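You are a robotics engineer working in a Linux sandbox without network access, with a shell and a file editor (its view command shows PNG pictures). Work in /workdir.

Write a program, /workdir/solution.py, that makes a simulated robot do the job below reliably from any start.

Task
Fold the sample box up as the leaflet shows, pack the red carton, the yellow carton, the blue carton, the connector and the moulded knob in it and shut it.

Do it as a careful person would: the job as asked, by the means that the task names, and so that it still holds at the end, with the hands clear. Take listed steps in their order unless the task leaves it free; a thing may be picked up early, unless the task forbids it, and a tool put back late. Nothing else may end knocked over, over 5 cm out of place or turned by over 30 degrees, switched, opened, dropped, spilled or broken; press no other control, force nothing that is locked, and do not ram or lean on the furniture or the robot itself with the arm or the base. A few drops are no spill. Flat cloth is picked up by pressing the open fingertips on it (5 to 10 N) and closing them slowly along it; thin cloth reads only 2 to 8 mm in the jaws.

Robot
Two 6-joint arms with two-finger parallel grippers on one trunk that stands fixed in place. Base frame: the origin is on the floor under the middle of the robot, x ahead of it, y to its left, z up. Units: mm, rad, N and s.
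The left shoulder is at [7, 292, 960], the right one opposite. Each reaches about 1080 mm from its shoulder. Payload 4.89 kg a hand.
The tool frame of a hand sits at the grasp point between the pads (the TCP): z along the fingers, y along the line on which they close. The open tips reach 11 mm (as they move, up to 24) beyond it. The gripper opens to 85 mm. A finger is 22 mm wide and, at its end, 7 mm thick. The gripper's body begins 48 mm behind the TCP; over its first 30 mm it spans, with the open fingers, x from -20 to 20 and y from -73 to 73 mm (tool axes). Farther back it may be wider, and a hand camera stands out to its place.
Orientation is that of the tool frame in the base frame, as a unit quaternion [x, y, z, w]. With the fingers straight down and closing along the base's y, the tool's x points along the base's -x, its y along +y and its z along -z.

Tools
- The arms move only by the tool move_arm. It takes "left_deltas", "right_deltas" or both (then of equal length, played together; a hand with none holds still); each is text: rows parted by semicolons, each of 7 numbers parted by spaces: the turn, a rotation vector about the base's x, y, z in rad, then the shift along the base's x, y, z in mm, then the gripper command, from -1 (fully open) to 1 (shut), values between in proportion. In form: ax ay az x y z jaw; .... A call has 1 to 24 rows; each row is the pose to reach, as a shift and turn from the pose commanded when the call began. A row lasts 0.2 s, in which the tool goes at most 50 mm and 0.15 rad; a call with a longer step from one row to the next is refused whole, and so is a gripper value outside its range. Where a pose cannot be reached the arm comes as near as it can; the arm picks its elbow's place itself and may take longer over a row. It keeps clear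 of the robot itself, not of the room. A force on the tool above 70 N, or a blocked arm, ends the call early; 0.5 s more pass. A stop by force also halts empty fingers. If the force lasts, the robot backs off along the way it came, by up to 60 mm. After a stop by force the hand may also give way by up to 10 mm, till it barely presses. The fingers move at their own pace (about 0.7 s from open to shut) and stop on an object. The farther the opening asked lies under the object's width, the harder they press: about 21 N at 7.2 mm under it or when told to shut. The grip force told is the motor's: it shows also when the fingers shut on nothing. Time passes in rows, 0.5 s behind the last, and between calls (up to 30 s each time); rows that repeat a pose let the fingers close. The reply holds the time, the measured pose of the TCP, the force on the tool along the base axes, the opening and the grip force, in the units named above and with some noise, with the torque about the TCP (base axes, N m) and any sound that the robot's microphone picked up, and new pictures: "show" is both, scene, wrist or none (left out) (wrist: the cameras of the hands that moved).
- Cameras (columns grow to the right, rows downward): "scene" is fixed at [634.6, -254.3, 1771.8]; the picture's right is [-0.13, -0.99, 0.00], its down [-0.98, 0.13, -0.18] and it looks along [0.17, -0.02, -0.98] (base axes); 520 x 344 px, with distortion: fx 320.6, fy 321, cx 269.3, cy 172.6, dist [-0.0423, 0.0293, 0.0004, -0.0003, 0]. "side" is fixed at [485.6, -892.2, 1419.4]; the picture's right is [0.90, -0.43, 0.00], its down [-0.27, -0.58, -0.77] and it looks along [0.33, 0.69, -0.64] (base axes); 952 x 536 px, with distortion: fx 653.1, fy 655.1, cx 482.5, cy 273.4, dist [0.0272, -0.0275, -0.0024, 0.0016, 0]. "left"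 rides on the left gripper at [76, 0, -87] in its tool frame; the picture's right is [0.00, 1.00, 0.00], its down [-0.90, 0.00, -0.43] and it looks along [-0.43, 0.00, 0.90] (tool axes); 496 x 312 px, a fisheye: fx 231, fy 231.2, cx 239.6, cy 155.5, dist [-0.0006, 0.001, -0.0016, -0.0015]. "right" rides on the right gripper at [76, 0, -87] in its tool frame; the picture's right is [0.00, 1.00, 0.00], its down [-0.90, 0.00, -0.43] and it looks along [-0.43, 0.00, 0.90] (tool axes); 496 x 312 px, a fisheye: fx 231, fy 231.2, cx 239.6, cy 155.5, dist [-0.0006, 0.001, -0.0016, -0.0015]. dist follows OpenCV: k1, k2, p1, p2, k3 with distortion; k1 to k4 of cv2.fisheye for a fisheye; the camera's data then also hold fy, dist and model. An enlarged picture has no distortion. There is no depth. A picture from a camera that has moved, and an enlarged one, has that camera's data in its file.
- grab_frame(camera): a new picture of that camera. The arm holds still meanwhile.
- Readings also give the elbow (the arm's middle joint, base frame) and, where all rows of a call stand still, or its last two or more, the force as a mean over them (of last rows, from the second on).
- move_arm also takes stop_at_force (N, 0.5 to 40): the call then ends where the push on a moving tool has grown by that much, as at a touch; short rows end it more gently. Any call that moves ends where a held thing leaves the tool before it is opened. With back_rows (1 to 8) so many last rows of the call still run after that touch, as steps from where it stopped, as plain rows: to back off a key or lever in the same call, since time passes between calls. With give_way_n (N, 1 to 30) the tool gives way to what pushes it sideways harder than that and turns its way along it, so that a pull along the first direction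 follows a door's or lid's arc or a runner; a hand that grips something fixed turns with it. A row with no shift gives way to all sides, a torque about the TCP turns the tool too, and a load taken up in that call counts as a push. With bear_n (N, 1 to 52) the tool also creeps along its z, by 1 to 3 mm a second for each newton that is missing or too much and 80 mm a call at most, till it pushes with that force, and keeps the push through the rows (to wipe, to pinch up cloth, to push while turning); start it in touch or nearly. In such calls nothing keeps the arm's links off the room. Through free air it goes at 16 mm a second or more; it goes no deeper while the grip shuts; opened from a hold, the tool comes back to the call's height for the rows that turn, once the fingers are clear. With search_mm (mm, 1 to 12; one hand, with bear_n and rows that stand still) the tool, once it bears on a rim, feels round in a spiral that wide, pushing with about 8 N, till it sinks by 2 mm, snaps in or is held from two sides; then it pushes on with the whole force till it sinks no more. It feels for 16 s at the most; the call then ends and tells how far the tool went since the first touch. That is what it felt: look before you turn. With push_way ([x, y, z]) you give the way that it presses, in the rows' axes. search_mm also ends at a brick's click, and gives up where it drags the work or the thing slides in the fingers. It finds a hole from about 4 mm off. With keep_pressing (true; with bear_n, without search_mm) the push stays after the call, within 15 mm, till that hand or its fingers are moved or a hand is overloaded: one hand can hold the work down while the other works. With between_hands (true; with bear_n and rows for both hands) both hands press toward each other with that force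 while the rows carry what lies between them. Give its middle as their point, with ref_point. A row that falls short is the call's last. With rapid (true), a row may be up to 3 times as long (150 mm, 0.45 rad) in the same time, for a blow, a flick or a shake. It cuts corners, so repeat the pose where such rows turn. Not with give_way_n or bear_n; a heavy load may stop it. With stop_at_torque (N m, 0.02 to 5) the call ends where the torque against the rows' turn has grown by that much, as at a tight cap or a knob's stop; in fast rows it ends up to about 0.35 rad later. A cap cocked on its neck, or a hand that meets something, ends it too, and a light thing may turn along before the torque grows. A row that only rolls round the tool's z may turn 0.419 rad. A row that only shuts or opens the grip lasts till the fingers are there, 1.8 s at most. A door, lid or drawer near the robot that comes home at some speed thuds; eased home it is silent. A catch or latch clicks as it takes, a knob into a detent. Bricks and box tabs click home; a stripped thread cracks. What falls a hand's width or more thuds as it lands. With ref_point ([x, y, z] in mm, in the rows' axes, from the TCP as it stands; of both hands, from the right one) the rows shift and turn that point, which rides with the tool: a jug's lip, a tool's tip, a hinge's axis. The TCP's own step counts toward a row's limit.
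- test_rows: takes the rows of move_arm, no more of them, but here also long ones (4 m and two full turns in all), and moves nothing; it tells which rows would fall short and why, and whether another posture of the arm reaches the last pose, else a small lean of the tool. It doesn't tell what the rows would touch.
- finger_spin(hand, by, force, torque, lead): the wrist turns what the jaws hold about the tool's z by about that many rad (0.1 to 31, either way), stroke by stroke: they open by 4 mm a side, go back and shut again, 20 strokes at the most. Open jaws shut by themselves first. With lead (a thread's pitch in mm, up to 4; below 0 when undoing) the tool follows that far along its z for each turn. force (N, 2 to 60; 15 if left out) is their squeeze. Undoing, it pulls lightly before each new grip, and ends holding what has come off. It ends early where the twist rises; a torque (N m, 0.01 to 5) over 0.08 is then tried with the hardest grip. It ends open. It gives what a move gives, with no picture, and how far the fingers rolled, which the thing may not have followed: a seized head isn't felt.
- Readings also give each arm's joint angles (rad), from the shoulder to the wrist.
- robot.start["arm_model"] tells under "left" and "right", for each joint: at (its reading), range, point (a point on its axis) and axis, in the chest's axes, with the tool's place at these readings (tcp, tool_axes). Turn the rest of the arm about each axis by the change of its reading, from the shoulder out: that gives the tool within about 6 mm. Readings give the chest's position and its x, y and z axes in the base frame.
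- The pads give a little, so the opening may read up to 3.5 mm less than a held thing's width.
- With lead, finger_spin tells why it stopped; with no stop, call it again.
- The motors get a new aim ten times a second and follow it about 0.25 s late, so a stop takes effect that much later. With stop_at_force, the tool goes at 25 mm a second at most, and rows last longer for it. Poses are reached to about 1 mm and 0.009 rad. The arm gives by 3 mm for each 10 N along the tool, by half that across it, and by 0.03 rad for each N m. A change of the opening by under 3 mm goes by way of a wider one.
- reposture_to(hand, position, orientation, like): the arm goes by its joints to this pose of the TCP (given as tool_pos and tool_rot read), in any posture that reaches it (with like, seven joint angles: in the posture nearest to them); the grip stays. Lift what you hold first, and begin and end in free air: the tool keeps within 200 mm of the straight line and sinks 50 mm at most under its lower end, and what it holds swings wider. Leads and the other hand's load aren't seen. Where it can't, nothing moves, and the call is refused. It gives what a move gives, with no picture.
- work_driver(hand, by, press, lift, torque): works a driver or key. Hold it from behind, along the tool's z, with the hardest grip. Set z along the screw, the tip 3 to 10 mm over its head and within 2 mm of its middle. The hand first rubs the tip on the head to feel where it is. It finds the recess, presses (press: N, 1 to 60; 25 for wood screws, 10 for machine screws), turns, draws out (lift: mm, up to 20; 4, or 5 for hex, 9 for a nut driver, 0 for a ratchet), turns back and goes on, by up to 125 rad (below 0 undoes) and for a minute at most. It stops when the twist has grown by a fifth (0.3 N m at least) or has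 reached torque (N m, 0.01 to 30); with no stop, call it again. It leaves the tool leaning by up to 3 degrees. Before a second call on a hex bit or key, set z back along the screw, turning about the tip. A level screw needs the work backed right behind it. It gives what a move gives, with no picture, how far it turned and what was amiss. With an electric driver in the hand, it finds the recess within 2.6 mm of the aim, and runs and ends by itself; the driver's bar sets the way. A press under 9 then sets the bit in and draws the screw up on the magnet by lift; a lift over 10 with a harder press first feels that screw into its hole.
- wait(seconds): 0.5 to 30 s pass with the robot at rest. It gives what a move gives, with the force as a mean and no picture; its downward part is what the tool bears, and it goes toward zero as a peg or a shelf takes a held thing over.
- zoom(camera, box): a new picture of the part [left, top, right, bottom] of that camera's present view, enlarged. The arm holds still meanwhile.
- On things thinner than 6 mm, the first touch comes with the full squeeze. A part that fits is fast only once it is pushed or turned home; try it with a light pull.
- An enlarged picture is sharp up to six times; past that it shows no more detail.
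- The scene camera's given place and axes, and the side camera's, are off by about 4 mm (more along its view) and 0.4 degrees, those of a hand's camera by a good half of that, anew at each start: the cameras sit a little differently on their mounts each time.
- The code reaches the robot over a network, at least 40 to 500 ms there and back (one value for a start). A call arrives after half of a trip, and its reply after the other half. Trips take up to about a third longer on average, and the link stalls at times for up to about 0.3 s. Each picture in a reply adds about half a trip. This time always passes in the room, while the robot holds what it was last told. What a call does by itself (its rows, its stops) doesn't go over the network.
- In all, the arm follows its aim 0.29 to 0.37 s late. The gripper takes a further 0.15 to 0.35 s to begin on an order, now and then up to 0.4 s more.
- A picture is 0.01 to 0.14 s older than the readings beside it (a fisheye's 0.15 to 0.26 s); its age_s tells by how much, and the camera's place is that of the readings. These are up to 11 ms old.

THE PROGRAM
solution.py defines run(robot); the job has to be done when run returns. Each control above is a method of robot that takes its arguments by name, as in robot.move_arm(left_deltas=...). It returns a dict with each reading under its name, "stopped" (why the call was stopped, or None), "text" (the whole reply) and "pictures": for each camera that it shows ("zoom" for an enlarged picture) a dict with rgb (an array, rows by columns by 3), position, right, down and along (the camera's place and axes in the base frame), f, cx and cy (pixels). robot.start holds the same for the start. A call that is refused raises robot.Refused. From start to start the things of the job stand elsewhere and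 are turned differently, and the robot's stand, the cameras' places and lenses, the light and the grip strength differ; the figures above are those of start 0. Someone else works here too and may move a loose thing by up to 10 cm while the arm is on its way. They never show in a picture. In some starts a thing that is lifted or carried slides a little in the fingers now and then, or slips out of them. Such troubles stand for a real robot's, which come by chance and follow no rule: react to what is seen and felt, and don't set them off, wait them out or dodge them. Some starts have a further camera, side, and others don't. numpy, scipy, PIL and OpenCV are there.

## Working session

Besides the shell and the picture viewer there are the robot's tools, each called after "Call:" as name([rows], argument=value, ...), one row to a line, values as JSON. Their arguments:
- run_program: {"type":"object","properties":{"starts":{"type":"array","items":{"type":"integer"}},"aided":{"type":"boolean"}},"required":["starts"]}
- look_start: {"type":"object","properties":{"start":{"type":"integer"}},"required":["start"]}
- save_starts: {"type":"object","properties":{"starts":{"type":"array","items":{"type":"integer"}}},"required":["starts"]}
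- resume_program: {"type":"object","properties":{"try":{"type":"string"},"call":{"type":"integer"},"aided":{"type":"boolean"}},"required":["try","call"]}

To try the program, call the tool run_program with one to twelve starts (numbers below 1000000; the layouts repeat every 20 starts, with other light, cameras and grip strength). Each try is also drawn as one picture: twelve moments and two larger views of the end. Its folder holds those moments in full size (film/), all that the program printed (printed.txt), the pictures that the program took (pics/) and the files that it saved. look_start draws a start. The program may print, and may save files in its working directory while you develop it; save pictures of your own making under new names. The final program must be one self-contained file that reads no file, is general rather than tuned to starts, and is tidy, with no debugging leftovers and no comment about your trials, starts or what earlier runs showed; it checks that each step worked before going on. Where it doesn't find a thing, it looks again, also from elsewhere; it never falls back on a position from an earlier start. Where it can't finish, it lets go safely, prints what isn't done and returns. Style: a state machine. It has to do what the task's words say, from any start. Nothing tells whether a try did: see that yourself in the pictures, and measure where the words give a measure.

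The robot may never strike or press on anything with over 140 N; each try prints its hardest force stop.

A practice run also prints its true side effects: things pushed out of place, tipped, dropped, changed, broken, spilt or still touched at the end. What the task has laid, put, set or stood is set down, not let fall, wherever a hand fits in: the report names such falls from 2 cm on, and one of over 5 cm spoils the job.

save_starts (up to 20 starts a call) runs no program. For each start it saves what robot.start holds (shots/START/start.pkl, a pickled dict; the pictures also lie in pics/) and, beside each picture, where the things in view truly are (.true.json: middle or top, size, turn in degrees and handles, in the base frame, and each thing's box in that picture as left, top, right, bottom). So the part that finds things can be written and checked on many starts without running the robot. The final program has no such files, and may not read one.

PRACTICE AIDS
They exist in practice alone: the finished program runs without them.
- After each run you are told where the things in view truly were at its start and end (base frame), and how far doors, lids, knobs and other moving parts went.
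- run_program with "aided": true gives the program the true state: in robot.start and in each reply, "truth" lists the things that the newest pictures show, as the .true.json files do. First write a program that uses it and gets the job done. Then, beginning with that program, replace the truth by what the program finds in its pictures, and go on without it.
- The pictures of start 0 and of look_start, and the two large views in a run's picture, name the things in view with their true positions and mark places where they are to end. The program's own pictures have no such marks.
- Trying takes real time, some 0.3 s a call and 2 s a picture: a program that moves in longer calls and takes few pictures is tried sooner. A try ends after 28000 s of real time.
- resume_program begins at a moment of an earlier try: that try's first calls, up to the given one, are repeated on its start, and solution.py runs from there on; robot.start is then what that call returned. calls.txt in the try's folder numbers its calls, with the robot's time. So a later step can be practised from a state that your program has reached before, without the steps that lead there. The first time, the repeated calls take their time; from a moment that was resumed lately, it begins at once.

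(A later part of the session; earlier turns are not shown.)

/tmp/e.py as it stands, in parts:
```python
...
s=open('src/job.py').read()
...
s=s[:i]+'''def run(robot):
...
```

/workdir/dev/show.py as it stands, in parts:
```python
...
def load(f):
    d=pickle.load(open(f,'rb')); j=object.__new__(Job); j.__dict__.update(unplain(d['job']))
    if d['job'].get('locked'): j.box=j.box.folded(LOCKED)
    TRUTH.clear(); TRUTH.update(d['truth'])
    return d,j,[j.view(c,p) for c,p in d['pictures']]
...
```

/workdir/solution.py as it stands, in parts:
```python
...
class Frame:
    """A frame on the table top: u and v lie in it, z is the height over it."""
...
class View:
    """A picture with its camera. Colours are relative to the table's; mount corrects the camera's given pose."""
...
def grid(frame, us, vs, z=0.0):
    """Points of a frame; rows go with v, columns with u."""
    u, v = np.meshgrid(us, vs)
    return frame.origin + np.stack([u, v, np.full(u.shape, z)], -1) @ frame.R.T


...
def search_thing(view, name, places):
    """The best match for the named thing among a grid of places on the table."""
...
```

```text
truly, at the start (base frame, mm): sample box middle [744.0, -184.0, 741.0], turned -94.0 degrees; red carton middle [942.0, -517.0, 748.0], turned -93.0 degrees; sample box inside top [745.0, -184.0, 743.0], turned -94.0 degrees; yellow carton middle [650.0, -349.0, 748.0], turned -66.0 degrees; blue carton middle [853.0, -366.0, 748.0], turned -17.0 degrees; connector middle [943.0, -33.0, 748.0], turned 4.0 degrees; moulded knob middle [761.0, 34.0, 748.0], turned 83.0 degrees; sample box left front ear middle [665.0, -71.0, 741.0], turned to -0.0 degrees (shut 90.0, open 0.0); sample box right front ear middle [650.0, -285.0, 741.0], turned to -0.0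 degrees (shut 90.0, open 0.0); sample box right side middle [736.0, -291.0, 741.0], turned to 0.0 degrees (shut 90.0, open 0.0); sample box left side middle [752.0, -77.0, 741.0], turned to 0.0 degrees (shut 90.0, open 0.0); sample box inner wall middle [612.0, -175.0, 741.0], turned to 0.0 degrees (shut 90.0, open 0.0); sample box wall top middle [635.0, -176.0, 741.0], turned to -0.0 degrees (shut 90.0, open 0.0); sample box front wall middle [659.0, -178.0, 741.0], turned to -0.0 degrees (shut 90.0, open 0.0); sample box right back ear middle [820.0, -297.0, 741.0], turned to 0.0 degrees (shut 90.0, open 0.0); sample box left back ear middle [835.0, -84.0, 741.0], turned to 0.0 degrees (shut 90.0, open 0.0)
truly, at the end (base frame, mm): sample box middle [757.0, -171.0, 741.0], turned 90.0 degrees; red carton middle [737.0, -121.0, 751.0], turned 91.0 degrees; sample box inside top [755.0, -171.0, 743.0], turned 90.0 degrees; yellow carton middle [738.0, -168.0, 751.0], turned 90.0 degrees; blue carton middle [738.0, -218.0, 751.0], turned 90.0 degrees; connector middle [782.0, -143.0, 751.0], turned 90.0 degrees; moulded knob middle [781.0, -210.0, 751.0], turned 53.0 degrees; sample box left back ear middle [696.0, -234.0, 762.0], turned to 89.3 degrees (shut 90.0, open 0.0)
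truly, parts that move: sample box left front ear turns from 90 (shut) to 0 (open) degrees: -0 at the start, -3.7 to 141.5 on the way, 89.5 at the end; sample box right front ear turns from 90 (shut) to 0 (open) degrees: -0 at the start, -8.1 to 137.1 on the way, 89.5 at the end; sample box right side turns from 90 (shut) to 0 (open) degrees: 0 at the start, 0 to 138.2 on the way, 89.6 at the end; sample box left side turns from 90 (shut) to 0 (open) degrees: 0 at the start, -0.2 to 136.1 on the way, 89.6 at the end; sample box inner wall turns from 90 (shut) to 0 (open) degrees: 0 at the start, 0 to 113.2 on the way, 89.8 at the end; sample box wall top turns from 90 (shut) to 0 (open) degrees: -0 at the start, -0 to 90.8 on the way, 90.8 at the end; sample box front wall turns from 90 (shut) to 0 (open) degrees: -0 at the start, -0.1 to 91.5 on the way, 89.3 at the end; sample box right back ear turns from 90 (shut) to 0 (open) degrees: 0 at the start, -8 to 160.8 on the way, 89.3 at the end
Trouble in packing the things: the blue carton is not in the jaws
The box is folded, packed and shut.

start 409: the program ran to its end; ended at 683 s after 246 calls; force stops 0; side effects: none; picture: runs/056_start409/film.png
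truly, at the start (base frame, mm): sample box middle [809.0, -278.0, 741.0], turned -86.0 degrees; red carton middle [885.0, -552.0, 748.0], turned -89.0 degrees; sample box inside top [811.0, -278.0, 743.0], turned -86.0 degrees; yellow carton middle [793.0, -528.0, 748.0], turned 176.0 degrees; blue carton middle [865.0, -454.0, 748.0], turned 109.0 degrees; connector middle [1034.0, -114.0, 748.0], turned 61.0 degrees; moulded knob middle [836.0, 54.0, 748.0], turned -164.0 degrees; sample box left front ear middle [715.0, -178.0, 741.0], turned to -0.0 degrees (shut 90.0, open 0.0); sample box left side middle [801.0, -171.0, 741.0], turned to 0.0 degrees (shut 90.0, open 0.0); black thumb nut middle [862.0, 264.0, 754.0], turned -180.0 degrees; sample box left back ear middle [885.0, -165.0, 741.0], turned to 0.0 degrees (shut 90.0, open 0.0); spacer sleeve middle [913.0, 214.0, 756.0], turned -90.0 degrees; sample box inner wall middle [677.0, -288.0, 741.0], turned to 0.0 degrees (shut 90.0, open 0.0); sample box wall top middle [701.0, -287.0, 741.0], turned to -0.0 degrees (shut 90.0, open 0.0); sample box front wall middle [724.0, -285.0, 741.0], turned to -0.0 degrees (shut 90.0, open 0.0); sample box right front ear middle [731.0, -391.0, 741.0], turned to -0.0 degrees (shut 90.0, open 0.0)
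truly, at the end (base frame, mm): sample box middle [766.0, -170.0, 741.0], turned 89.0 degrees; red carton middle [746.0, -121.0, 751.0], turned 89.0 degrees; sample box inside top [764.0, -170.0, 743.0], turned 89.0 degrees; yellow carton middle [745.0, -169.0, 751.0], turned -91.0 degrees; blue carton middle [746.0, -221.0, 751.0], turned -91.0 degrees; connector middle [790.0, -142.0, 751.0], turned 89.0 degrees; moulded knob middle [787.0, -208.0, 751.0], turned 166.0 degrees; sample box left back ear middle [704.0, -232.0, 762.0], turned to 89.3 degrees (shut 90.0, open 0.0)
truly, parts that move: sample box left front ear turns from 90 (shut) to 0 (open) degrees: -0 at the start, -10.3 to 137.6 on the way, 89.5 at the end; sample box left side turns from 90 (shut) to 0 (open) degrees: 0 at the start, -0.2 to 139.1 on the way, 89.6 at the end; sample box left back ear turns from 90 (shut) to 0 (open) degrees: 0 at the start, -10.3 to 158.2 on the way, 89.3 at the end; sample box inner wall turns from 90 (shut) to 0 (open) degrees: 0 at the start, 0 to 121.8 on the way, 90.6 at the end; sample box wall top turns from 90 (shut) to 0 (open) degrees: -0 at the start, -0 to 90.1 on the way, 90 at the end; sample box front wall turns from 90 (shut) to 0 (open) degrees: -0 at the start, -0.1 to 91.7 on the way, 89.3 at the end; sample box right front ear turns from 90 (shut) to 0 (open) degrees: -0 at the start, -7.6 to 135.1 on the way, 89.5 at the end; sample box back wall turns from 90 (shut) to 0 (open) degrees: -0 at the start, -0.2 to 90.7 on the way, 87.1 at the end
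The box is folded, packed and shut.

start 412: the program ran to its end; ended at 763 s after 235 calls; force stops 0; side effects: none; picture: runs/056_start412/film.png
truly, at the start (base frame, mm): sample box middle [787.0, -258.0, 741.0], turned -101.0 degrees; red carton middle [832.0, -524.0, 748.0], turned -10.0 degrees; sample box inside top [789.0, -258.0, 743.0], turned -101.0 degrees; yellow carton middle [920.0, -451.0, 748.0], turned -162.0 degrees; blue carton middle [738.0, -463.0, 748.0], turned 61.0 degrees; connector middle [775.0, 19.0, 748.0], turned 135.0 degrees; moulded knob middle [896.0, -25.0, 748.0], turned -145.0 degrees; sample box left front ear middle [723.0, -136.0, 741.0], turned to -0.0 degrees (shut 90.0, open 0.0); sample box inner wall middle [658.0, -233.0, 741.0], turned to 0.0 degrees (shut 90.0, open 0.0); sample box wall top middle [681.0, -237.0, 741.0], turned to -0.0 degrees (shut 90.0, open 0.0); sample box front wall middle [704.0, -242.0, 741.0], turned to -0.0 degrees (shut 90.0, open 0.0); sample box left side middle [808.0, -153.0, 741.0], turned to 0.0 degrees (shut 90.0, open 0.0); sample box right front ear middle [682.0, -346.0, 741.0], turned to -0.0 degrees (shut 90.0, open 0.0); black thumb nut middle [812.0, 264.0, 754.0], turned -180.0 degrees
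truly, at the end (base frame, mm): sample box middle [757.0, -170.0, 741.0], turned 90.0 degrees; red carton middle [737.0, -120.0, 751.0], turned 90.0 degrees; sample box inside top [755.0, -170.0, 743.0], turned 90.0 degrees; yellow carton middle [737.0, -171.0, 751.0], turned -90.0 degrees; blue carton middle [738.0, -219.0, 751.0], turned 90.0 degrees; connector middle [781.0, -143.0, 751.0], turned -90.0 degrees; moulded knob middle [780.0, -209.0, 751.0], turned -175.0 degrees; sample box left back ear middle [696.0, -233.0, 762.0], turned to 89.3 degrees (shut 90.0, open 0.0)
truly, parts that move: sample box left front ear turns from 90 (shut) to 0 (open) degrees: -0 at the start, -7.7 to 138.6 on the way, 89.5 at the end; sample box inner wall turns from 90 (shut) to 0 (open) degrees: 0 at the start, 0 to 121.4 on the way, 90.7 at the end; sample box wall top turns from 90 (shut) to 0 (open) degrees: -0 at the start, -0 to 89.9 on the way, 89.9 at the end; sample box front wall turns from 90 (shut) to 0 (open) degrees: -0 at the start, -0.3 to 91.5 on the way, 89.3 at the end; sample box left side turns from 90 (shut) to 0 (open) degrees: 0 at the start, -0.2 to 138.1 on the way, 89.4 at the end; sample box right front ear turns from 90 (shut) to 0 (open) degrees: -0 at the start, -7.3 to 137.9 on the way, 89.5 at the end; sample box back wall turns from 90 (shut) to 0 (open) degrees: -0 at the start, -0.2 to 90.7 on the way, 86.9 at the end; sample box right side turns from 90 (shut) to 0 (open) degrees: 0 at the start, -0.1 to 137.9 on the way, 89.4 at the end
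The box is folded, packed and shut.

start 413: the program ran to its end; ended at 661 s after 230 calls; force stops 0; side effects: none; picture: runs/056_start413/film.png
truly, at the start (base frame, mm): sample box middle [741.0, -267.0, 741.0], turned -83.0 degrees; red carton middle [785.0, -448.0, 748.0], turned -39.0 degrees; sample box inside top [743.0, -267.0, 743.0], turned -83.0 degrees; yellow carton middle [858.0, -424.0, 748.0], turned 36.0 degrees; blue carton middle [965.0, -403.0, 748.0], turned -79.0 degrees; connector middle [730.0, -20.0, 748.0], turned 37.0 degrees; moulded knob middle [801.0, 35.0, 748.0], turned 103.0 degrees; sample box inner wall middle [610.0, -284.0, 741.0], turned to -0.0 degrees (shut 90.0, open 0.0); sample box wall top middle [634.0, -281.0, 741.0], turned to -0.0 degrees (shut 90.0, open 0.0); sample box right front ear middle [669.0, -384.0, 741.0], turned to -0.0 degrees (shut 90.0, open 0.0); sample box front wall middle [657.0, -278.0, 741.0], turned to -0.0 degrees (shut 90.0, open 0.0); sample box left front ear middle [642.0, -172.0, 741.0], turned to -0.0 degrees (shut 90.0, open 0.0); sample box right side middle [755.0, -374.0, 741.0], turned to 0.0 degrees (shut 90.0, open 0.0); sample box left side middle [728.0, -161.0, 741.0], turned to 0.0 degrees (shut 90.0, open 0.0); sample box right back ear middle [838.0, -363.0, 741.0], turned to 0.0 degrees (shut 90.0, open 0.0); sample box back wall middle [825.0, -256.0, 741.0], turned to -0.0 degrees (shut 90.0, open 0.0)
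truly, at the end (base frame, mm): sample box middle [758.0, -170.0, 741.0], turned 90.0 degrees; red carton middle [739.0, -120.0, 751.0], turned 90.0 degrees; sample box inside top [757.0, -170.0, 743.0], turned 90.0 degrees; yellow carton middle [738.0, -170.0, 751.0], turned 89.0 degrees; blue carton middle [738.0, -219.0, 751.0], turned 90.0 degrees; connector middle [784.0, -142.0, 751.0], turned 89.0 degrees; moulded knob middle [781.0, -210.0, 751.0], turned 73.0 degrees; sample box left back ear middle [697.0, -232.0, 762.0], turned to 89.3 degrees (shut 90.0, open 0.0); sample box left lid wing middle [753.0, -252.0, 767.0], turned to 88.6 degrees (shut 90.0, open 0.0); sample box back wall middle [693.0, -169.0, 762.0], turned to 86.9 degrees (shut 90.0, open 0.0); sample box left side middle [758.0, -256.0, 762.0], turned to 89.4 degrees (shut 90.0, open 0.0); sample box lid middle [751.0, -170.0, 782.0], turned to 93.8 degrees (shut 90.0, open 0.0); sample box right back ear middle [698.0, -106.0, 762.0], turned to 89.3 degrees (shut 90.0, open 0.0); sample box left front ear middle [819.0, -231.0, 762.0], turned to 89.5 degrees (shut 90.0, open 0.0)
truly, parts that move: sample box inner wall turns from 90 (shut) to 0 (open) degrees: -0 at the start, -0 to 122 on the way, 91 at the end; sample box wall top turns from 90 (shut) to 0 (open) degrees: -0 at the start, -0 to 89.7 on the way, 89.6 at the end; sample box right front ear turns from 90 (shut) to 0 (open) degrees: -0 at the start, -8.7 to 138.2 on the way, 89.5 at the end; sample box front wall turns from 90 (shut) to 0 (open) degrees: -0 at the start, -0.1 to 91.6 on the way, 89.3 at the end; sample box left front ear turns from 90 (shut) to 0 (open) degrees: -0 at the start, -7 to 137.7 on the way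, 89.5 at the end; sample box right side turns from 90 (shut) to 0 (open) degrees: 0 at the start, -0.1 to 138.5 on the way, 89.4 at the end; sample box left side turns from 90 (shut) to 0 (open) degrees: 0 at the start, -0.2 to 137.7 on the way, 89.4 at the end; sample box right back ear turns from 90 (shut) to 0 (open) degrees: 0 at the start, -8.7 to 159.3 on the way, 89.3 at the end
The box is folded, packed and shut.

start 414: the program ran to its end; ended at 684 s after 245 calls; force stops 0; side effects: none; picture: runs/056_start414/film.png
truly, at the start (base frame, mm): sample box middle [822.0, -230.0, 741.0], turned -36.0 degrees; red carton middle [698.0, -441.0, 748.0], turned -159.0 degrees; sample box inside top [823.0, -229.0, 743.0], turned -36.0 degrees; yellow carton middle [805.0, -445.0, 748.0], turned -18.0 degrees; blue carton middle [1017.0, -346.0, 748.0], turned -9.0 degrees; connector middle [779.0, 104.0, 748.0], turned -172.0 degrees; moulded knob middle [773.0, 42.0, 748.0], turned -132.0 degrees; sample box left front ear middle [685.0, -237.0, 741.0], turned to 0.0 degrees (shut 90.0, open 0.0); sample box inner wall middle [745.0, -337.0, 741.0], turned to 0.0 degrees (shut 90.0, open 0.0); sample box wall top middle [758.0, -318.0, 741.0], turned to 0.0 degrees (shut 90.0, open 0.0); sample box front wall middle [772.0, -299.0, 741.0], turned to -0.0 degrees (shut 90.0, open 0.0); sample box left back ear middle [786.0, -99.0, 741.0], turned to 0.0 degrees (shut 90.0, open 0.0); sample box left side middle [736.0, -167.0, 741.0], turned to 0.0 degrees (shut 90.0, open 0.0); sample box left lid wing middle [842.0, -38.0, 741.0], turned to 0.0 degrees (shut 90.0, open 0.0); sample box right front ear middle [858.0, -363.0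, 741.0], turned to -0.0 degrees (shut 90.0, open 0.0)
truly, at the end (base frame, mm): sample box middle [758.0, -166.0, 741.0], turned 89.0 degrees; red carton middle [738.0, -117.0, 751.0], turned -92.0 degrees; sample box inside top [756.0, -166.0, 743.0], turned 89.0 degrees; yellow carton middle [741.0, -170.0, 751.0], turned 89.0 degrees; blue carton middle [742.0, -218.0, 751.0], turned 89.0 degrees; connector middle [782.0, -139.0, 751.0], turned -91.0 degrees; moulded knob middle [781.0, -205.0, 751.0], turned -163.0 degrees; sample box left back ear middle [696.0, -228.0, 762.0], turned to 89.3 degrees (shut 90.0, open 0.0); sample box left lid wing middle [752.0, -248.0, 764.0], turned to 87.3 degrees (shut 90.0, open 0.0); sample box left side middle [757.0, -252.0, 762.0], turned to 89.6 degrees (shut 90.0, open 0.0); sample box back wall middle [693.0, -165.0, 762.0], turned to 87.2 degrees (shut 90.0, open 0.0); sample box lid middle [751.0, -165.0, 780.0], turned to 95.6 degrees (shut 90.0, open 0.0); sample box right back ear middle [698.0, -101.0, 762.0], turned to 89.3 degrees (shut 90.0, open 0.0); sample box left front ear middle [818.0, -227.0, 762.0], turned to 89.5 degrees (shut 90.0, open 0.0)
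truly, parts that move: sample box left front ear turns from 90 (shut) to 0 (open) degrees: 0 at the start, -0.3 to 143.1 on the way, 89.5 at the end; sample box inner wall turns from 90 (shut) to 0 (open) degrees: 0 at the start, 0 to 107 on the way, 89.6 at the end; sample box wall top turns from 90 (shut) to 0 (open) degrees: 0 at the start, 0 to 91.1 on the way, 90.4 at the end; sample box front wall turns from 90 (shut) to 0 (open) degrees: -0 at the start, -0.1 to 90.7 on the way, 89.3 at the end; sample box left back ear turns from 90 (shut) to 0 (open) degrees: 0 at the start, -0.3 to 158 on the way, 89.3 at the end; sample box left side turns from 90 (shut) to 0 (open) degrees: 0 at the start, -0.1 to 134.3 on the way, 89.6 at the end; sample box left lid wing turns from 90 (shut) to 0 (open) degrees: 0 at the start, 0 to 148.6 on the way, 87.3 at the end; sample box right front ear turns from 90 (shut) to 0 (open) degrees: -0 at the start, -16.5 to 139.7 on the way, 89.5 at the end
Trouble in packing the things: the blue carton has moved
The box is folded, packed and shut.

start 415: the program ran to its end; ended at 675 s after 249 calls; force stops 0; side effects: none; picture: runs/056_start415/film.png
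truly, at the start (base frame, mm): sample box middle [799.0, -242.0, 741.0], turned -119.0 degrees; red carton middle [737.0, -418.0, 748.0], turned -24.0 degrees; sample box inside top [800.0, -243.0, 743.0], turned -119.0 degrees; yellow carton middle [652.0, -357.0, 748.0], turned 73.0 degrees; blue carton middle [840.0, -514.0, 748.0], turned 97.0 degrees; connector middle [834.0, -25.0, 748.0], turned -126.0 degrees; moulded knob middle [708.0, -45.0, 748.0], turned -101.0 degrees; sample box left front ear middle [776.0, -106.0, 741.0], turned to -0.0 degrees (shut 90.0, open 0.0); sample box inner wall middle [684.0, -177.0, 741.0], turned to 0.0 degrees (shut 90.0, open 0.0); sample box wall top middle [704.0, -189.0, 741.0], turned to -0.0 degrees (shut 90.0, open 0.0); sample box front wall middle [725.0, -201.0, 741.0], turned to -0.0 degrees (shut 90.0, open 0.0); sample box left side middle [851.0, -148.0, 741.0], turned to 0.0 degrees (shut 90.0, open 0.0); sample box right front ear middle [671.0, -293.0, 741.0], turned to -0.0 degrees (shut 90.0, open 0.0); sample box right side middle [747.0, -335.0, 741.0], turned to 0.0 degrees (shut 90.0, open 0.0); spacer sleeve middle [863.0, 264.0, 756.0], turned -90.0 degrees; black thumb nut middle [812.0, 314.0, 754.0], turned -180.0 degrees
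truly, at the end (base frame, mm): sample box middle [759.0, -169.0, 741.0], turned 90.0 degrees; red carton middle [737.0, -121.0, 751.0], turned 90.0 degrees; sample box inside top [757.0, -169.0, 743.0], turned 90.0 degrees; yellow carton middle [738.0, -170.0, 751.0], turned 90.0 degrees; blue carton middle [740.0, -220.0, 751.0], turned -90.0 degrees; connector middle [782.0, -141.0, 751.0], turned -90.0 degrees; moulded knob middle [780.0, -210.0, 751.0], turned -125.0 degrees; sample box left back ear middle [698.0, -232.0, 762.0], turned to 89.3 degrees (shut 90.0, open 0.0)
truly, parts that move: sample box left front ear turns from 90 (shut) to 0 (open) degrees: -0 at the start, -7.7 to 135.8 on the way, 89.5 at the end; sample box inner wall turns from 90 (shut) to 0 (open) degrees: 0 at the start, 0 to 123.9 on the way, 91.6 at the end; sample box wall top turns from 90 (shut) to 0 (open) degrees: -0 at the start, -0 to 89.4 on the way, 88.9 at the end; sample box front wall turns from 90 (shut) to 0 (open) degrees: -0 at the start, -0.1 to 91.1 on the way, 89.3 at the end; sample box left side turns from 90 (shut) to 0 (open) degrees: 0 at the start, -0.2 to 137.8 on the way, 89.7 at the end; sample box right front ear turns from 90 (shut) to 0 (open) degrees: -0 at the start, -7 to 138.7 on the way, 89.5 at the end; sample box right side turns from 90 (shut) to 0 (open) degrees: 0 at the start, -0.1 to 137.7 on the way, 89.7 at the end; sample box back wall turns from 90 (shut) to 0 (open) degrees: -0 at the start, -0.2 to 90.6 on the way, 87.1 at the end
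The box is folded, packed and shut.

start 416: the program ran to its end; ended at 695 s after 237 calls; force stops 0; side effects: none; picture: runs/056_start416/film.png
truly, at the start (base frame, mm): sample box middle [775.0, -209.0, 741.0], turned -97.0 degrees; red carton middle [843.0, -493.0, 748.0], turned 126.0 degrees; sample box inside top [777.0, -209.0, 743.0], turned -97.0 degrees; yellow carton middle [684.0, -392.0, 748.0], turned -104.0 degrees; blue carton middle [861.0, -415.0, 748.0], turned 7.0 degrees; connector middle [717.0, 12.0, 748.0], turned -41.0 degrees; moulded knob middle [923.0, -59.0, 748.0], turned 165.0 degrees; sample box left front ear middle [703.0, -92.0, 741.0], turned to -0.0 degrees (shut 90.0, open 0.0); sample box inner wall middle [644.0, -193.0, 741.0], turned to 0.0 degrees (shut 90.0, open 0.0); sample box left side middle [788.0, -103.0, 741.0], turned to 0.0 degrees (shut 90.0, open 0.0); sample box wall top middle [667.0, -196.0, 741.0], turned to -0.0 degrees (shut 90.0, open 0.0); sample box front wall middle [691.0, -199.0, 741.0], turned to -0.0 degrees (shut 90.0, open 0.0); sample box right front ear middle [677.0, -305.0, 741.0], turned to -0.0 degrees (shut 90.0, open 0.0); black thumb nut middle [812.0, 314.0, 754.0], turned 180.0 degrees; spacer sleeve middle [863.0, 264.0, 756.0], turned -90.0 degrees
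truly, at the end (base frame, mm): sample box middle [757.0, -173.0, 741.0], turned 89.0 degrees; red carton middle [739.0, -125.0, 751.0], turned -91.0 degrees; sample box inside top [756.0, -173.0, 743.0], turned 89.0 degrees; yellow carton middle [737.0, -173.0, 751.0], turned -90.0 degrees; blue carton middle [737.0, -222.0, 751.0], turned 89.0 degrees; connector middle [782.0, -145.0, 751.0], turned 90.0 degrees; moulded knob middle [781.0, -213.0, 751.0], turned 134.0 degrees
truly, parts that move: sample box left front ear turns from 90 (shut) to 0 (open) degrees: -0 at the start, -5.6 to 138.9 on the way, 89.5 at the end; sample box inner wall turns from 90 (shut) to 0 (open) degrees: 0 at the start, 0 to 122.4 on the way, 91.2 at the end; sample box left side turns from 90 (shut) to 0 (open) degrees: 0 at the start, -0.2 to 137 on the way, 89.7 at the end; sample box wall top turns from 90 (shut) to 0 (open) degrees: -0 at the start, -0 to 90 on the way, 89.5 at the end; sample box front wall turns from 90 (shut) to 0 (open) degrees: -0 at the start, -0.1 to 91.6 on the way, 89.4 at the end; sample box right front ear turns from 90 (shut) to 0 (open) degrees: -0 at the start, -9.1 to 138.2 on the way, 89.5 at the end; sample box back wall turns from 90 (shut) to 0 (open) degrees: -0 at the start, -0.2 to 90.7 on the way, 87.6 at the end; sample box right side turns from 90 (shut) to 0 (open) degrees: 0 at the start, -0.1 to 138.6 on the way, 89.7 at the end
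The box is folded, packed and shut.

start 418: the program ran to its end; ended at 687 s after 243 calls; force stops 0; side effects: none; picture: runs/056_start418/film.png
truly, at the start (base frame, mm): sample box middle [761.0, -170.0, 741.0], turned -80.0 degrees; red carton middle [827.0, -418.0, 748.0], turned 134.0 degrees; sample box inside top [763.0, -170.0, 743.0], turned -80.0 degrees; yellow carton middle [730.0, -435.0, 748.0], turned -158.0 degrees; blue carton middle [920.0, -506.0, 748.0], turned -55.0 degrees; connector middle [756.0, 82.0, 748.0], turned 128.0 degrees; moulded knob middle [640.0, 8.0, 748.0], turned -28.0 degrees; sample box left front ear middle [657.0, -81.0, 741.0], turned to -0.0 degrees (shut 90.0, open 0.0); sample box left side middle [741.0, -65.0, 741.0], turned to 0.0 degrees (shut 90.0, open 0.0); black thumb nut middle [812.0, 314.0, 754.0], turned -180.0 degrees; sample box inner wall middle [631.0, -194.0, 741.0], turned to 0.0 degrees (shut 90.0, open 0.0); sample box left back ear middle [824.0, -50.0, 741.0], turned to 0.0 degrees (shut 90.0, open 0.0); sample box wall top middle [654.0, -190.0, 741.0], turned to -0.0 degrees (shut 90.0, open 0.0); sample box front wall middle [678.0, -186.0, 741.0], turned to -0.0 degrees (shut 90.0, open 0.0); sample box right front ear middle [696.0, -291.0, 741.0], turned to -0.0 degrees (shut 90.0, open 0.0); spacer sleeve middle [863.0, 264.0, 756.0], turned -90.0 degrees
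truly, at the end (base frame, mm): sample box middle [759.0, -169.0, 741.0], turned 89.0 degrees; red carton middle [737.0, -121.0, 751.0], turned -93.0 degrees; sample box inside top [757.0, -169.0, 743.0], turned 89.0 degrees; yellow carton middle [737.0, -174.0, 751.0], turned -90.0 degrees; blue carton middle [738.0, -222.0, 751.0], turned 90.0 degrees; connector middle [781.0, -141.0, 751.0], turned -91.0 degrees; moulded knob middle [780.0, -211.0, 751.0], turned -59.0 degrees
truly, parts that move: sample box left front ear turns from 90 (shut) to 0 (open) degrees: -0 at the start, -6.8 to 139.5 on the way, 89.5 at the end; sample box left side turns from 90 (shut) to 0 (open) degrees: 0 at the start, 0 to 137.6 on the way, 89.6 at the end; sample box inner wall turns from 90 (shut) to 0 (open) degrees: 0 at the start, 0 to 122.2 on the way, 91 at the end; sample box left back ear turns from 90 (shut) to 0 (open) degrees: 0 at the start, -6.8 to 161.9 on the way, 89.3 at the end; sample box wall top turns from 90 (shut) to 0 (open) degrees: -0 at the start, -0 to 89.7 on the way, 89.6 at the end; sample box front wall turns from 90 (shut) to 0 (open) degrees: -0 at the start, -0.1 to 91.6 on the way, 89.3 at the end; sample box right front ear turns from 90 (shut) to 0 (open) degrees: -0 at the start, -3.2 to 142.8 on the way, 89.5 at the end; sample box back wall turns from 90 (shut) to 0 (open) degrees: -0 at the start, -0.3 to 90.7 on the way, 87.1 at the end
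Trouble in packing the things: stopped in row 1 (right hand): the held thing left the tool; the commanded pose is now the measured one
The box is folded, packed and shut.

start 419: the program ran to its end; ended at 748 s after 246 calls; force stops 0; side effects: none; picture: runs/056_start419/film.png
truly, at the start (base frame, mm): sample box middle [759.0, -222.0, 741.0], turned -117.0 degrees; red carton middle [872.0, -517.0, 748.0], turned 36.0 degrees; sample box inside top [761.0, -223.0, 743.0], turned -117.0 degrees; yellow carton middle [784.0, -484.0, 748.0], turned -94.0 degrees; blue carton middle [972.0, -502.0, 748.0], turned -1.0 degrees; connector middle [912.0, -39.0, 748.0], turned -151.0 degrees; moulded knob middle [832.0, -61.0, 748.0], turned -173.0 degrees; sample box right side middle [711.0, -318.0, 741.0], turned to 0.0 degrees (shut 90.0, open 0.0); sample box right back ear middle [786.0, -356.0, 741.0], turned to 0.0 degrees (shut 90.0, open 0.0); sample box right front ear middle [634.0, -278.0, 741.0], turned to -0.0 degrees (shut 90.0, open 0.0); sample box right lid wing middle [864.0, -384.0, 741.0], turned to 0.0 degrees (shut 90.0, open 0.0); sample box inner wall middle [642.0, -162.0, 741.0], turned to 0.0 degrees (shut 90.0, open 0.0); sample box left front ear middle [731.0, -88.0, 741.0], turned to -0.0 degrees (shut 90.0, open 0.0); sample box wall top middle [662.0, -173.0, 741.0], turned to -0.0 degrees (shut 90.0, open 0.0); sample box back wall middle [835.0, -261.0, 741.0], turned to -0.0 degrees (shut 90.0, open 0.0); sample box front wall middle [684.0, -184.0, 741.0], turned to -0.0 degrees (shut 90.0, open 0.0)
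truly, at the end (base frame, mm): sample box middle [759.0, -172.0, 741.0], turned 90.0 degrees; red carton middle [740.0, -125.0, 751.0], turned 90.0 degrees; sample box inside top [757.0, -172.0, 743.0], turned 90.0 degrees; yellow carton middle [741.0, -173.0, 751.0], turned 91.0 degrees; blue carton middle [742.0, -222.0, 751.0], turned 91.0 degrees; connector middle [784.0, -146.0, 751.0], turned -90.0 degrees; moulded knob middle [784.0, -213.0, 751.0], turned 157.0 degrees; sample box left back ear middle [698.0, -236.0, 762.0], turned to 89.3 degrees (shut 90.0, open 0.0); sample box left lid wing middle [754.0, -254.0, 767.0], turned to 91.5 degrees (shut 90.0, open 0.0); sample box left side middle [759.0, -259.0, 762.0], turned to 89.5 degrees (shut 90.0, open 0.0); sample box back wall middle [694.0, -172.0, 762.0], turned to 86.9 degrees (shut 90.0, open 0.0); sample box lid middle [752.0, -172.0, 782.0], turned to 93.3 degrees (shut 90.0, open 0.0)
truly, parts that move: sample box right side turns from 90 (shut) to 0 (open) degrees: 0 at the start, -0.1 to 138.5 on the way, 89.4 at the end; sample box right back ear turns from 90 (shut) to 0 (open) degrees: 0 at the start, -8.7 to 154.9 on the way, 89.3 at the end; sample box right front ear turns from 90 (shut) to 0 (open) degrees: -0 at the start, -8.7 to 138 on the way, 89.5 at the end; sample box right lid wing turns from 90 (shut) to 0 (open) degrees: 0 at the start, 0 to 153.8 on the way, 89.2 at the end; sample box inner wall turns from 90 (shut) to 0 (open) degrees: 0 at the start, 0 to 121.4 on the way, 90 at the end; sample box left front ear turns from 90 (shut) to 0 (open) degrees: -0 at the start, -8.1 to 139.1 on the way, 89.5 at the end; sample box wall top turns from 90 (shut) to 0 (open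) degrees: -0 at the start, -0 to 90.5 on the way, 89 at the end; sample box back wall turns from 90 (shut) to 0 (open) degrees: -0 at the start, -0.2 to 90.7 on the way, 86.9 at the end
Trouble in packing the things: the yellow carton is not in the jaws
The box is folded, packed and shut.
```

```bash
cd /workdir; ls runs/056_start400 runs/056_start400/film; ls runs/056_start400/pics | tail -5; python3 -c "
from PIL import Image
import glob
for f in sorted(glob.glob('runs/056_start400/film/*')): print(f, Image.open(f).size)
print(Image.open('runs/056_start400/film.png').size)"; cat runs/056_start400/printed.txt
```

```text
runs/056_start400:
calls.txt
film
film.png
pics
printed.txt
solution.py

runs/056_start400/film:
00_0s.png
01_22s.png
02_51s.png
03_96s.png
04_126s.png
05_158s.png
06_205s.png
07_256s.png
08_323s.png
09_452s.png
10_562s.png
11_680s.png
270_right.png
276_left.json
276_left.png
276_right.json
276_right.png
runs/056_start400/film/00_0s.png (640, 400)
runs/056_start400/film/01_22s.png (640, 400)
runs/056_start400/film/02_51s.png (640, 400)
runs/056_start400/film/03_96s.png (640, 400)
runs/056_start400/film/04_126s.png (640, 400)
runs/056_start400/film/05_158s.png (640, 400)
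runs/056_start400/film/06_205s.png (640, 400)
runs/056_start400/film/07_256s.png (640, 400)
runs/056_start400/film/08_323s.png (640, 400)
runs/056_start400/film/09_452s.png (640, 400)
runs/056_start400/film/10_562s.png (640, 400)
runs/056_start400/film/11_680s.png (640, 400)
(1280, 1000)
The box is folded, packed and shut.
```

View /workdir/runs/056_start418/film.png

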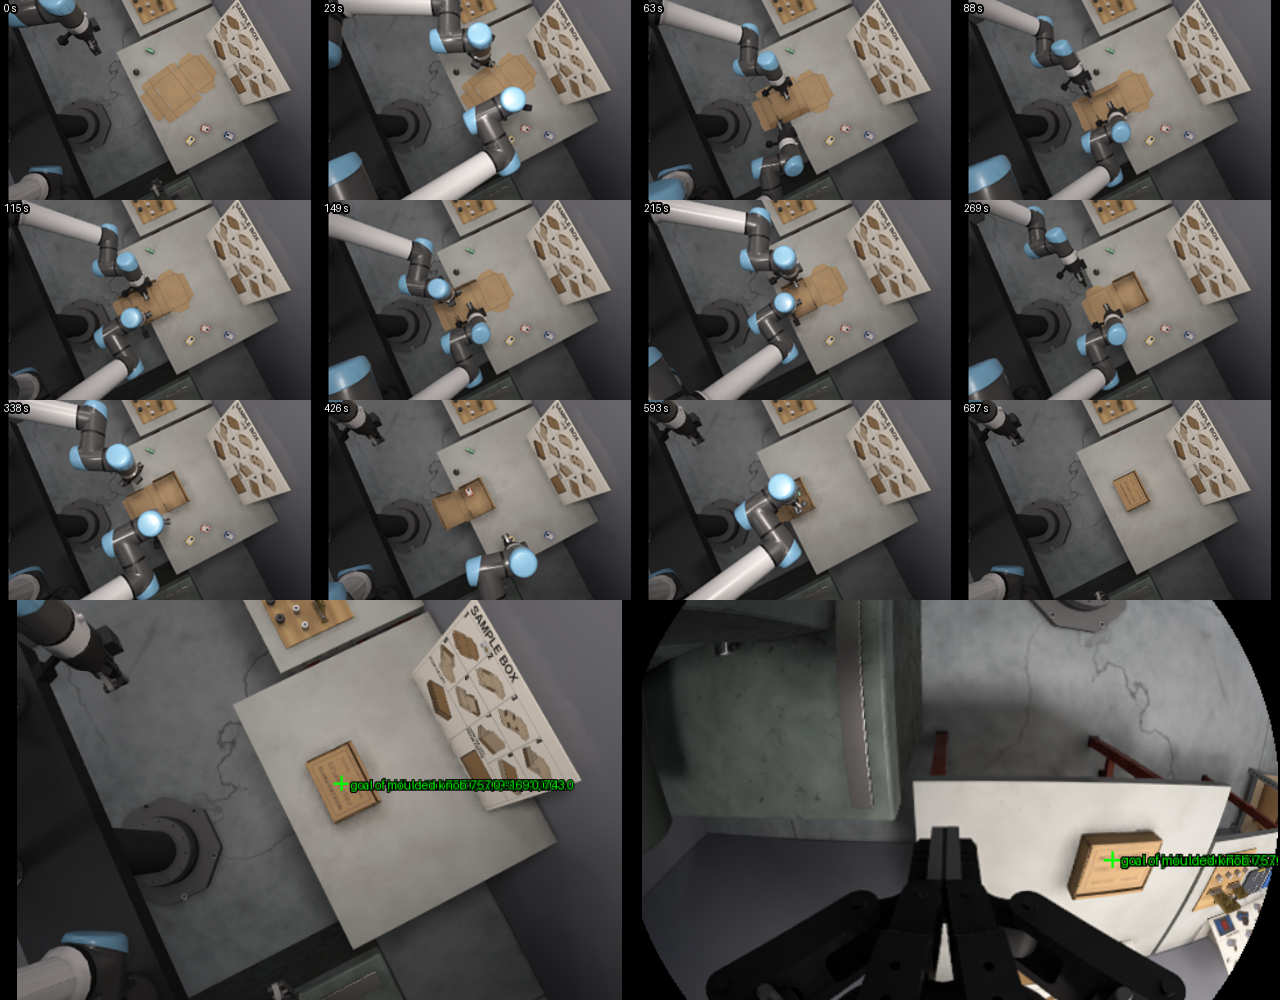

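```bash
cd /workdir && cat > dev/endmont.py <<'EOF'
import sys,glob,os,re
from PIL import Image,ImageDraw
import numpy as np
runs=sorted(glob.glob('runs/%s_start*'%sys.argv[1]))
W,H=200,150
out=Image.new('RGB',(4*2*W,((len(runs)+3)//4)*2*H+0))
out=Image.new('RGB',(6*300,((len(runs)+2)//3)*230))
for i,r in enumerate(runs):
    for j,h in enumerate(('left','right')):
        f=sorted(glob.glob(r+'/pics/*_%s.png'%h))[-1]
        im=Image.open(f).convert('RGB'); a=np.array(im).astype(float)
        m=(a[...,0]-a[...,2]>0.22*a[...,0]+8)
        from scipy import ndimage
        lab,n=ndimage.label(ndimage.binary_opening(m,iterations=2))
        best=max(range(1,n+1),key=lambda k:(lab==k).sum()-30*np.hypot(*(np.array(ndimage.center_of_mass(lab==k))-[130,248])))
        cy,cx=ndimage.center_of_mass(lab==best)
        c=im.crop((int(cx-100),int(cy-77),int(cx+100),int(cy+77))).resize((300,230),Image.LANCZOS)
        ImageDraw.Draw(c).text((4,4),r.split('start')[1]+' '+h,fill=(255,0,0))
        out.paste(c,(((i%3)*2+j)*300,(i//3)*230))
out.save('/tmp/end_%s.png'%sys.argv[1])
EOF
python3 dev/endmont.py 056
```

```text
(no output)
```

View /tmp/end_056.png

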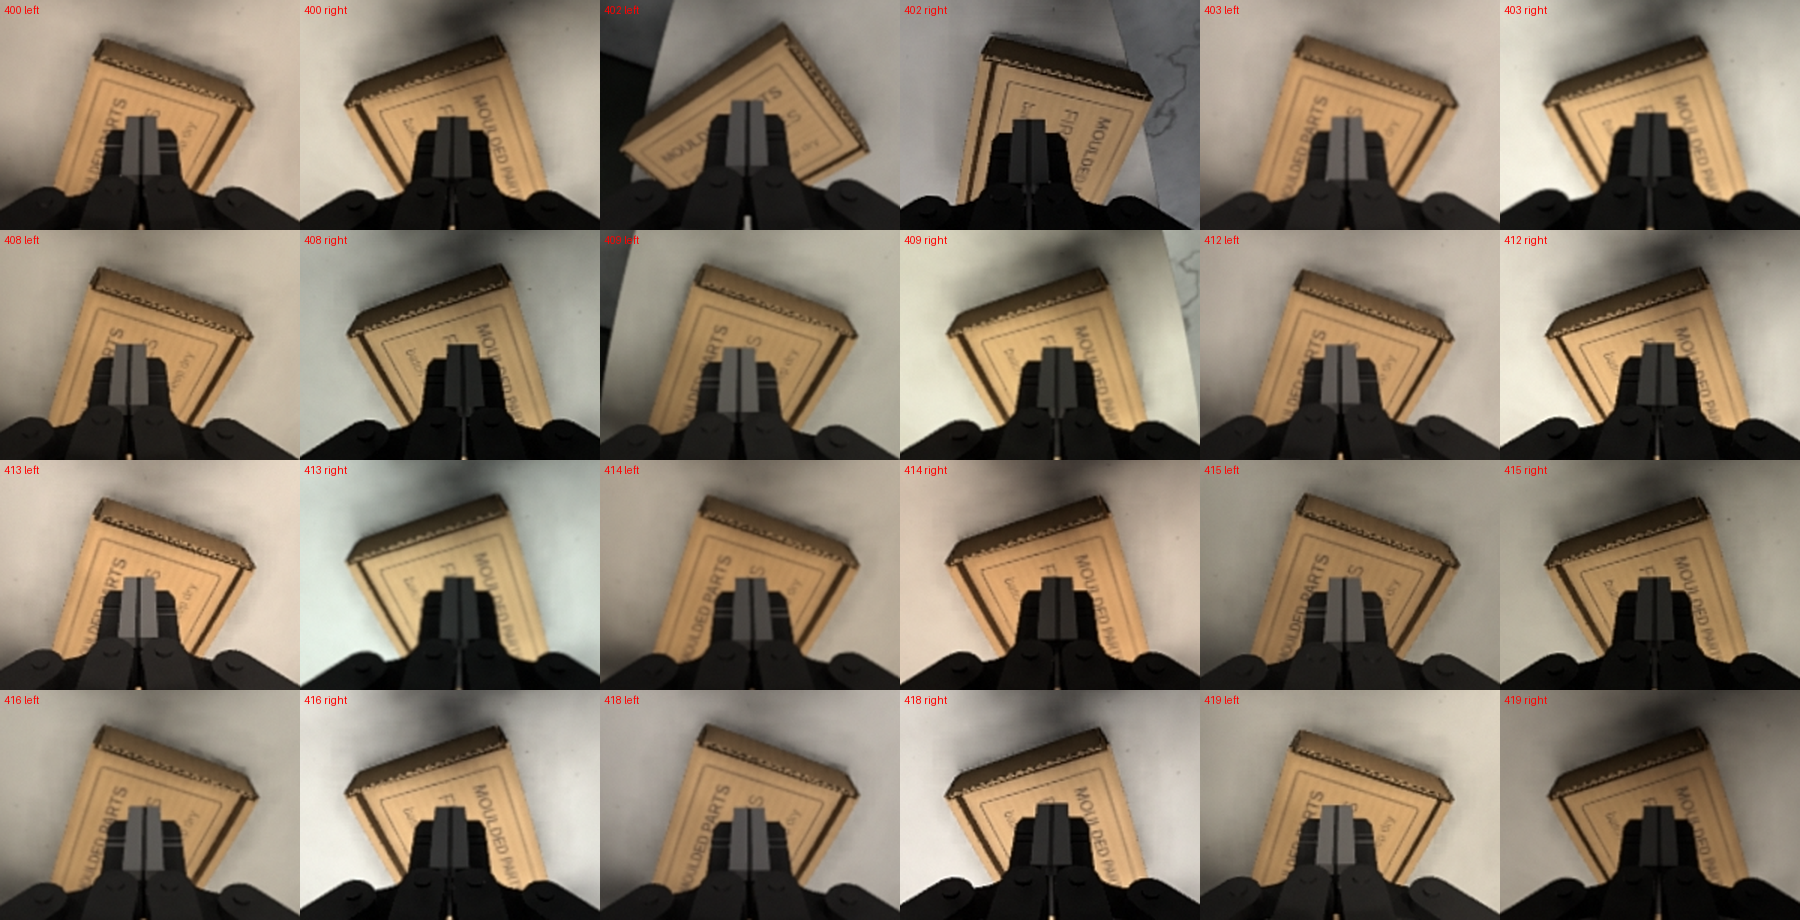

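```bash
cd /workdir && head -5 runs/056_start408/calls.txt | cut -c1-250; for s in 408 419 414 418 402; do echo == $s; grep -n -i "left the tool\|stopped" runs/056_start$s/calls.txt | cut -c1-200 | head; done; ls runs/056_start408/pics | grep png | tr '\n' ' '
```

```text
1 2.5 s move_arm
2 3.0 s grab_frame
3 7.7 s move_arm
4 10.1 s move_arm
5 12.5 s move_arm
== 408
== 419
== 414
== 418
== 402
000_left.png 000_right.png 000_scene.png 000_side.png 002_scene.png 010_left.png 010_right.png 011_left.png 011_right.png 013_left.png 013_right.png 016_scene.png 017_left.png 017_right.png 024_left.png 024_right.png 025_left.png 025_right.png 035_left.png 035_right.png 037_left.png 037_right.png 048_left.png 048_right.png 049_left.png 049_right.png 063_left.png 063_right.png 064_left.png 064_right.png 078_left.png 078_right.png 079_left.png 079_right.png 085_left.png 085_right.png 086_left.png 086_right.png 109_left.png 109_right.png 110_left.png 110_right.png 119_left.png 119_right.png 120_left.png 120_right.png 129_left.png 129_right.png 130_left.png 130_right.png 138_left.png 138_right.png 139_left.png 139_right.png 147_left.png 147_right.png 149_left.png 149_right.png 154_left.png 154_right.png 155_left.png 155_right.png 164_left.png 164_right.png 167_right.png 168_right.png 179_left.png 179_right.png 182_right.png 183_right.png 184_right.png 195_left.png 195_right.png 197_right.png 198_right.png 199_right.png 207_left.png 207_right.png 209_right.png 210_right.png 211_right.png 221_left.png 221_right.png 223_right.png 225_right.png 226_right.png 235_left.png 235_right.png 238_right.png 239_right.png 240_right.png 249_left.png 249_right.png 252_right.png 253_left.png 253_right.png 254_left.png 254_right.png 259_left.png 259_right.png 260_left.png 260_right.png 280_left.png 280_right.png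 281_left.png 281_right.png 286_left.png 286_right.png 
```

```bash
cd /workdir && python3 - <<'EOF'
from PIL import Image,ImageDraw
import glob
def strip(s,names):
    ims=[]
    for n in names:
        im=Image.open(f'runs/056_start{s}/pics/{n}.png').convert('RGB'); ImageDraw.Draw(im).text((4,4),f'{s} {n}',fill=(255,0,0)); ims.append(im)
    return ims
print([f.split('/')[-1][:-4] for f in sorted(glob.glob('runs/056_start419/pics/*_right.png'))][-32:])
a=strip(408,['198_right','199_right','207_right','209_right','210_right','211_right'])
out=Image.new('RGB',(496*3,312*2))
for i,im in enumerate(a): out.paste(im,((i%3)*496,(i//3)*312))
out.save('/tmp/t408.png')
EOF
```

```text
['170_right', '173_right', '174_right', '184_right', '186_right', '187_right', '188_right', '197_right', '199_right', '201_right', '202_right', '213_right', '215_right', '216_right', '217_right', '227_right', '229_right', '230_right', '231_right', '241_right', '243_right', '244_right', '246_right', '255_right', '257_right', '258_right', '260_right', '265_right', '266_right', '285_right', '286_right', '292_right']
```

View /tmp/t408.png

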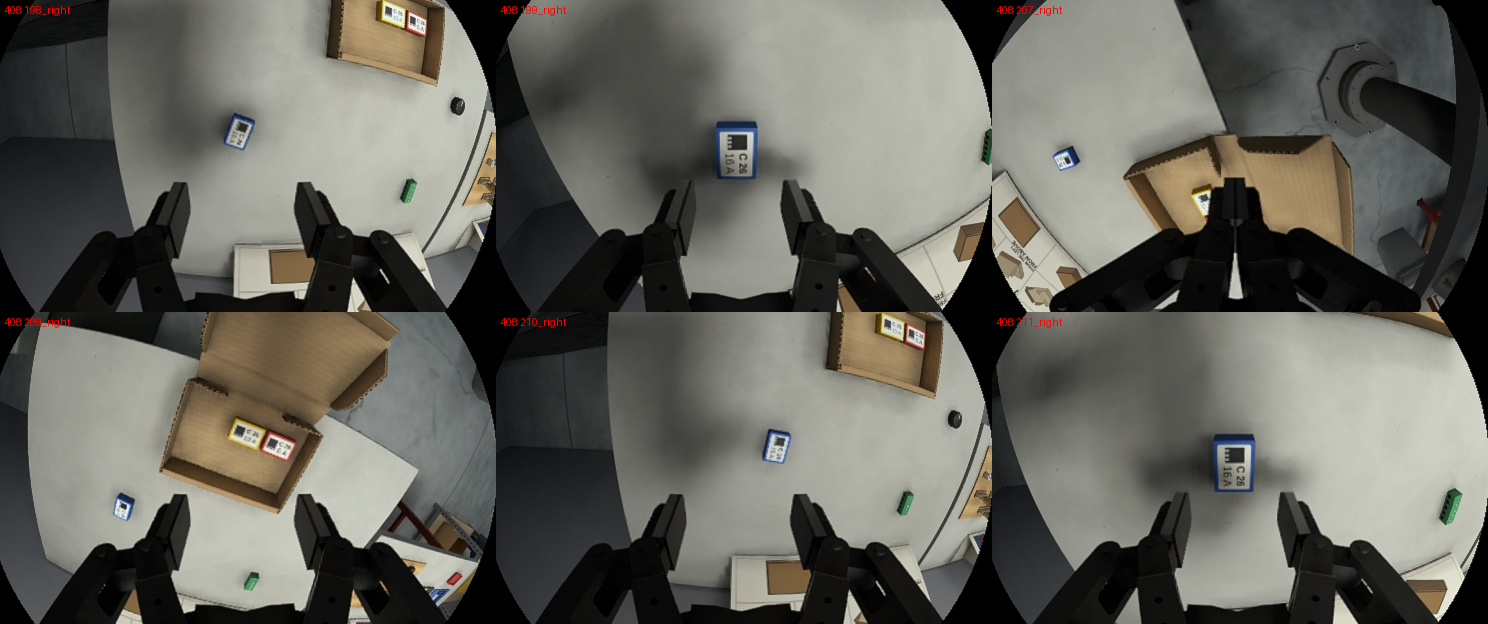

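```bash
cd /workdir && cat > dev/track.py <<'EOF'
import sys,json,glob,importlib.util,numpy as np
from PIL import Image
sp=importlib.util.spec_from_file_location('s','solution.py'); m=importlib.util.module_from_spec(sp); sp.loader.exec_module(m)
run,name,lo,hi=sys.argv[1],sys.argv[2],int(sys.argv[3]),int(sys.argv[4])
hand=sys.argv[5] if len(sys.argv)>5 else 'right'
F=m.Frame((800,-250 if hand=='right' else 350,740),-90)
top=m.grid(F,np.arange(-280,280,15.),np.arange(-150,250,15.)).reshape(-1,3)
for f in sorted(glob.glob(run+'/pics/*_%s.png'%hand)):
    n=int(f.split('/')[-1][:3])
    if not lo<=n<=hi: continue
    d=json.load(open(f[:-3]+'json')); d={k:(np.array(v) if isinstance(v,list) else v) for k,v in d.items()}; d['rgb']=np.array(Image.open(f).convert('RGB'))
    v=m.View(hand,d,np.zeros(6),top)
    q,t=m.search_thing(v,name,m.grid(F,np.arange(-340,340,4.),np.arange(-200,280,4.)))
    print(n,'q%.2f'%q,None if t is None else (np.round(t.origin[:2]),round(t.yaw),t.size))
EOF
cat runs/056_start408/pics/199_right.json | head -c 400; echo; echo 408; python3 dev/track.py runs/056_start408 'blue carton' 195 212; echo 419;  python3 dev/track.py runs/056_start419 'yellow carton' 184 217
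```

```text
{"position": [782.8, -344.2, 910.9], "right": [0.2845, 0.9587, -0.0001], "down": [0.8659, -0.257, 0.4291], "along": [0.4115, -0.1221, -0.9032], "f": 231.0, "cx": 239.6, "cy": 155.5, "fy": 231.2, "dist": [-0.0006, 0.001, -0.0016, -0.0015], "model": "fisheye", "age_s": 0.172}
408
195 q0.44 (array([ 854., -366.]), -17, (42, 30, 17))
197 q0.44 (array([ 854., -367.]), -15, (42, 30, 17))
198 q0.49 (array([ 852., -365.]), -17, (42, 30, 17))
199 q0.62 (array([ 853., -364.]), -17, (42, 30, 17))
207 q0.42 (array([ 856., -312.]), -5, (42, 30, 17))
209 q0.43 (array([ 856., -313.]), -5, (42, 30, 17))
210 q0.50 (array([ 854., -311.]), -5, (42, 30, 17))
211 q0.63 (array([ 854., -311.]), -5, (42, 30, 17))
419
184 q0.59 (array([ 782., -481.]), -93, (42, 30, 17))
186 q0.54 (array([ 784., -480.]), -97, (42, 30, 17))
187 q0.53 (array([ 785., -482.]), -93, (42, 30, 17))
188 q0.80 (array([ 785., -484.]), -95, (42, 30, 17))
197 q0.68 (array([ 685., -482.]), -88, (42, 30, 17))
199 q0.61 (array([ 686., -480.]), -88, (42, 30, 17))
201 q0.61 (array([ 686., -482.]), -88, (42, 30, 17))
202 q0.74 (array([ 686., -484.]), -88, (42, 30, 17))
213 q0.38 (array([ 656., -216.]), -87, (42, 30, 17))
215 q0.71 (array([ 657., -223.]), -90, (42, 30, 17))
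216 q0.06 (array([997.,  74.]), 25, (42, 30, 17))
217 q0.06 (array([1070., -581.]), -42, (42, 30, 17))
```

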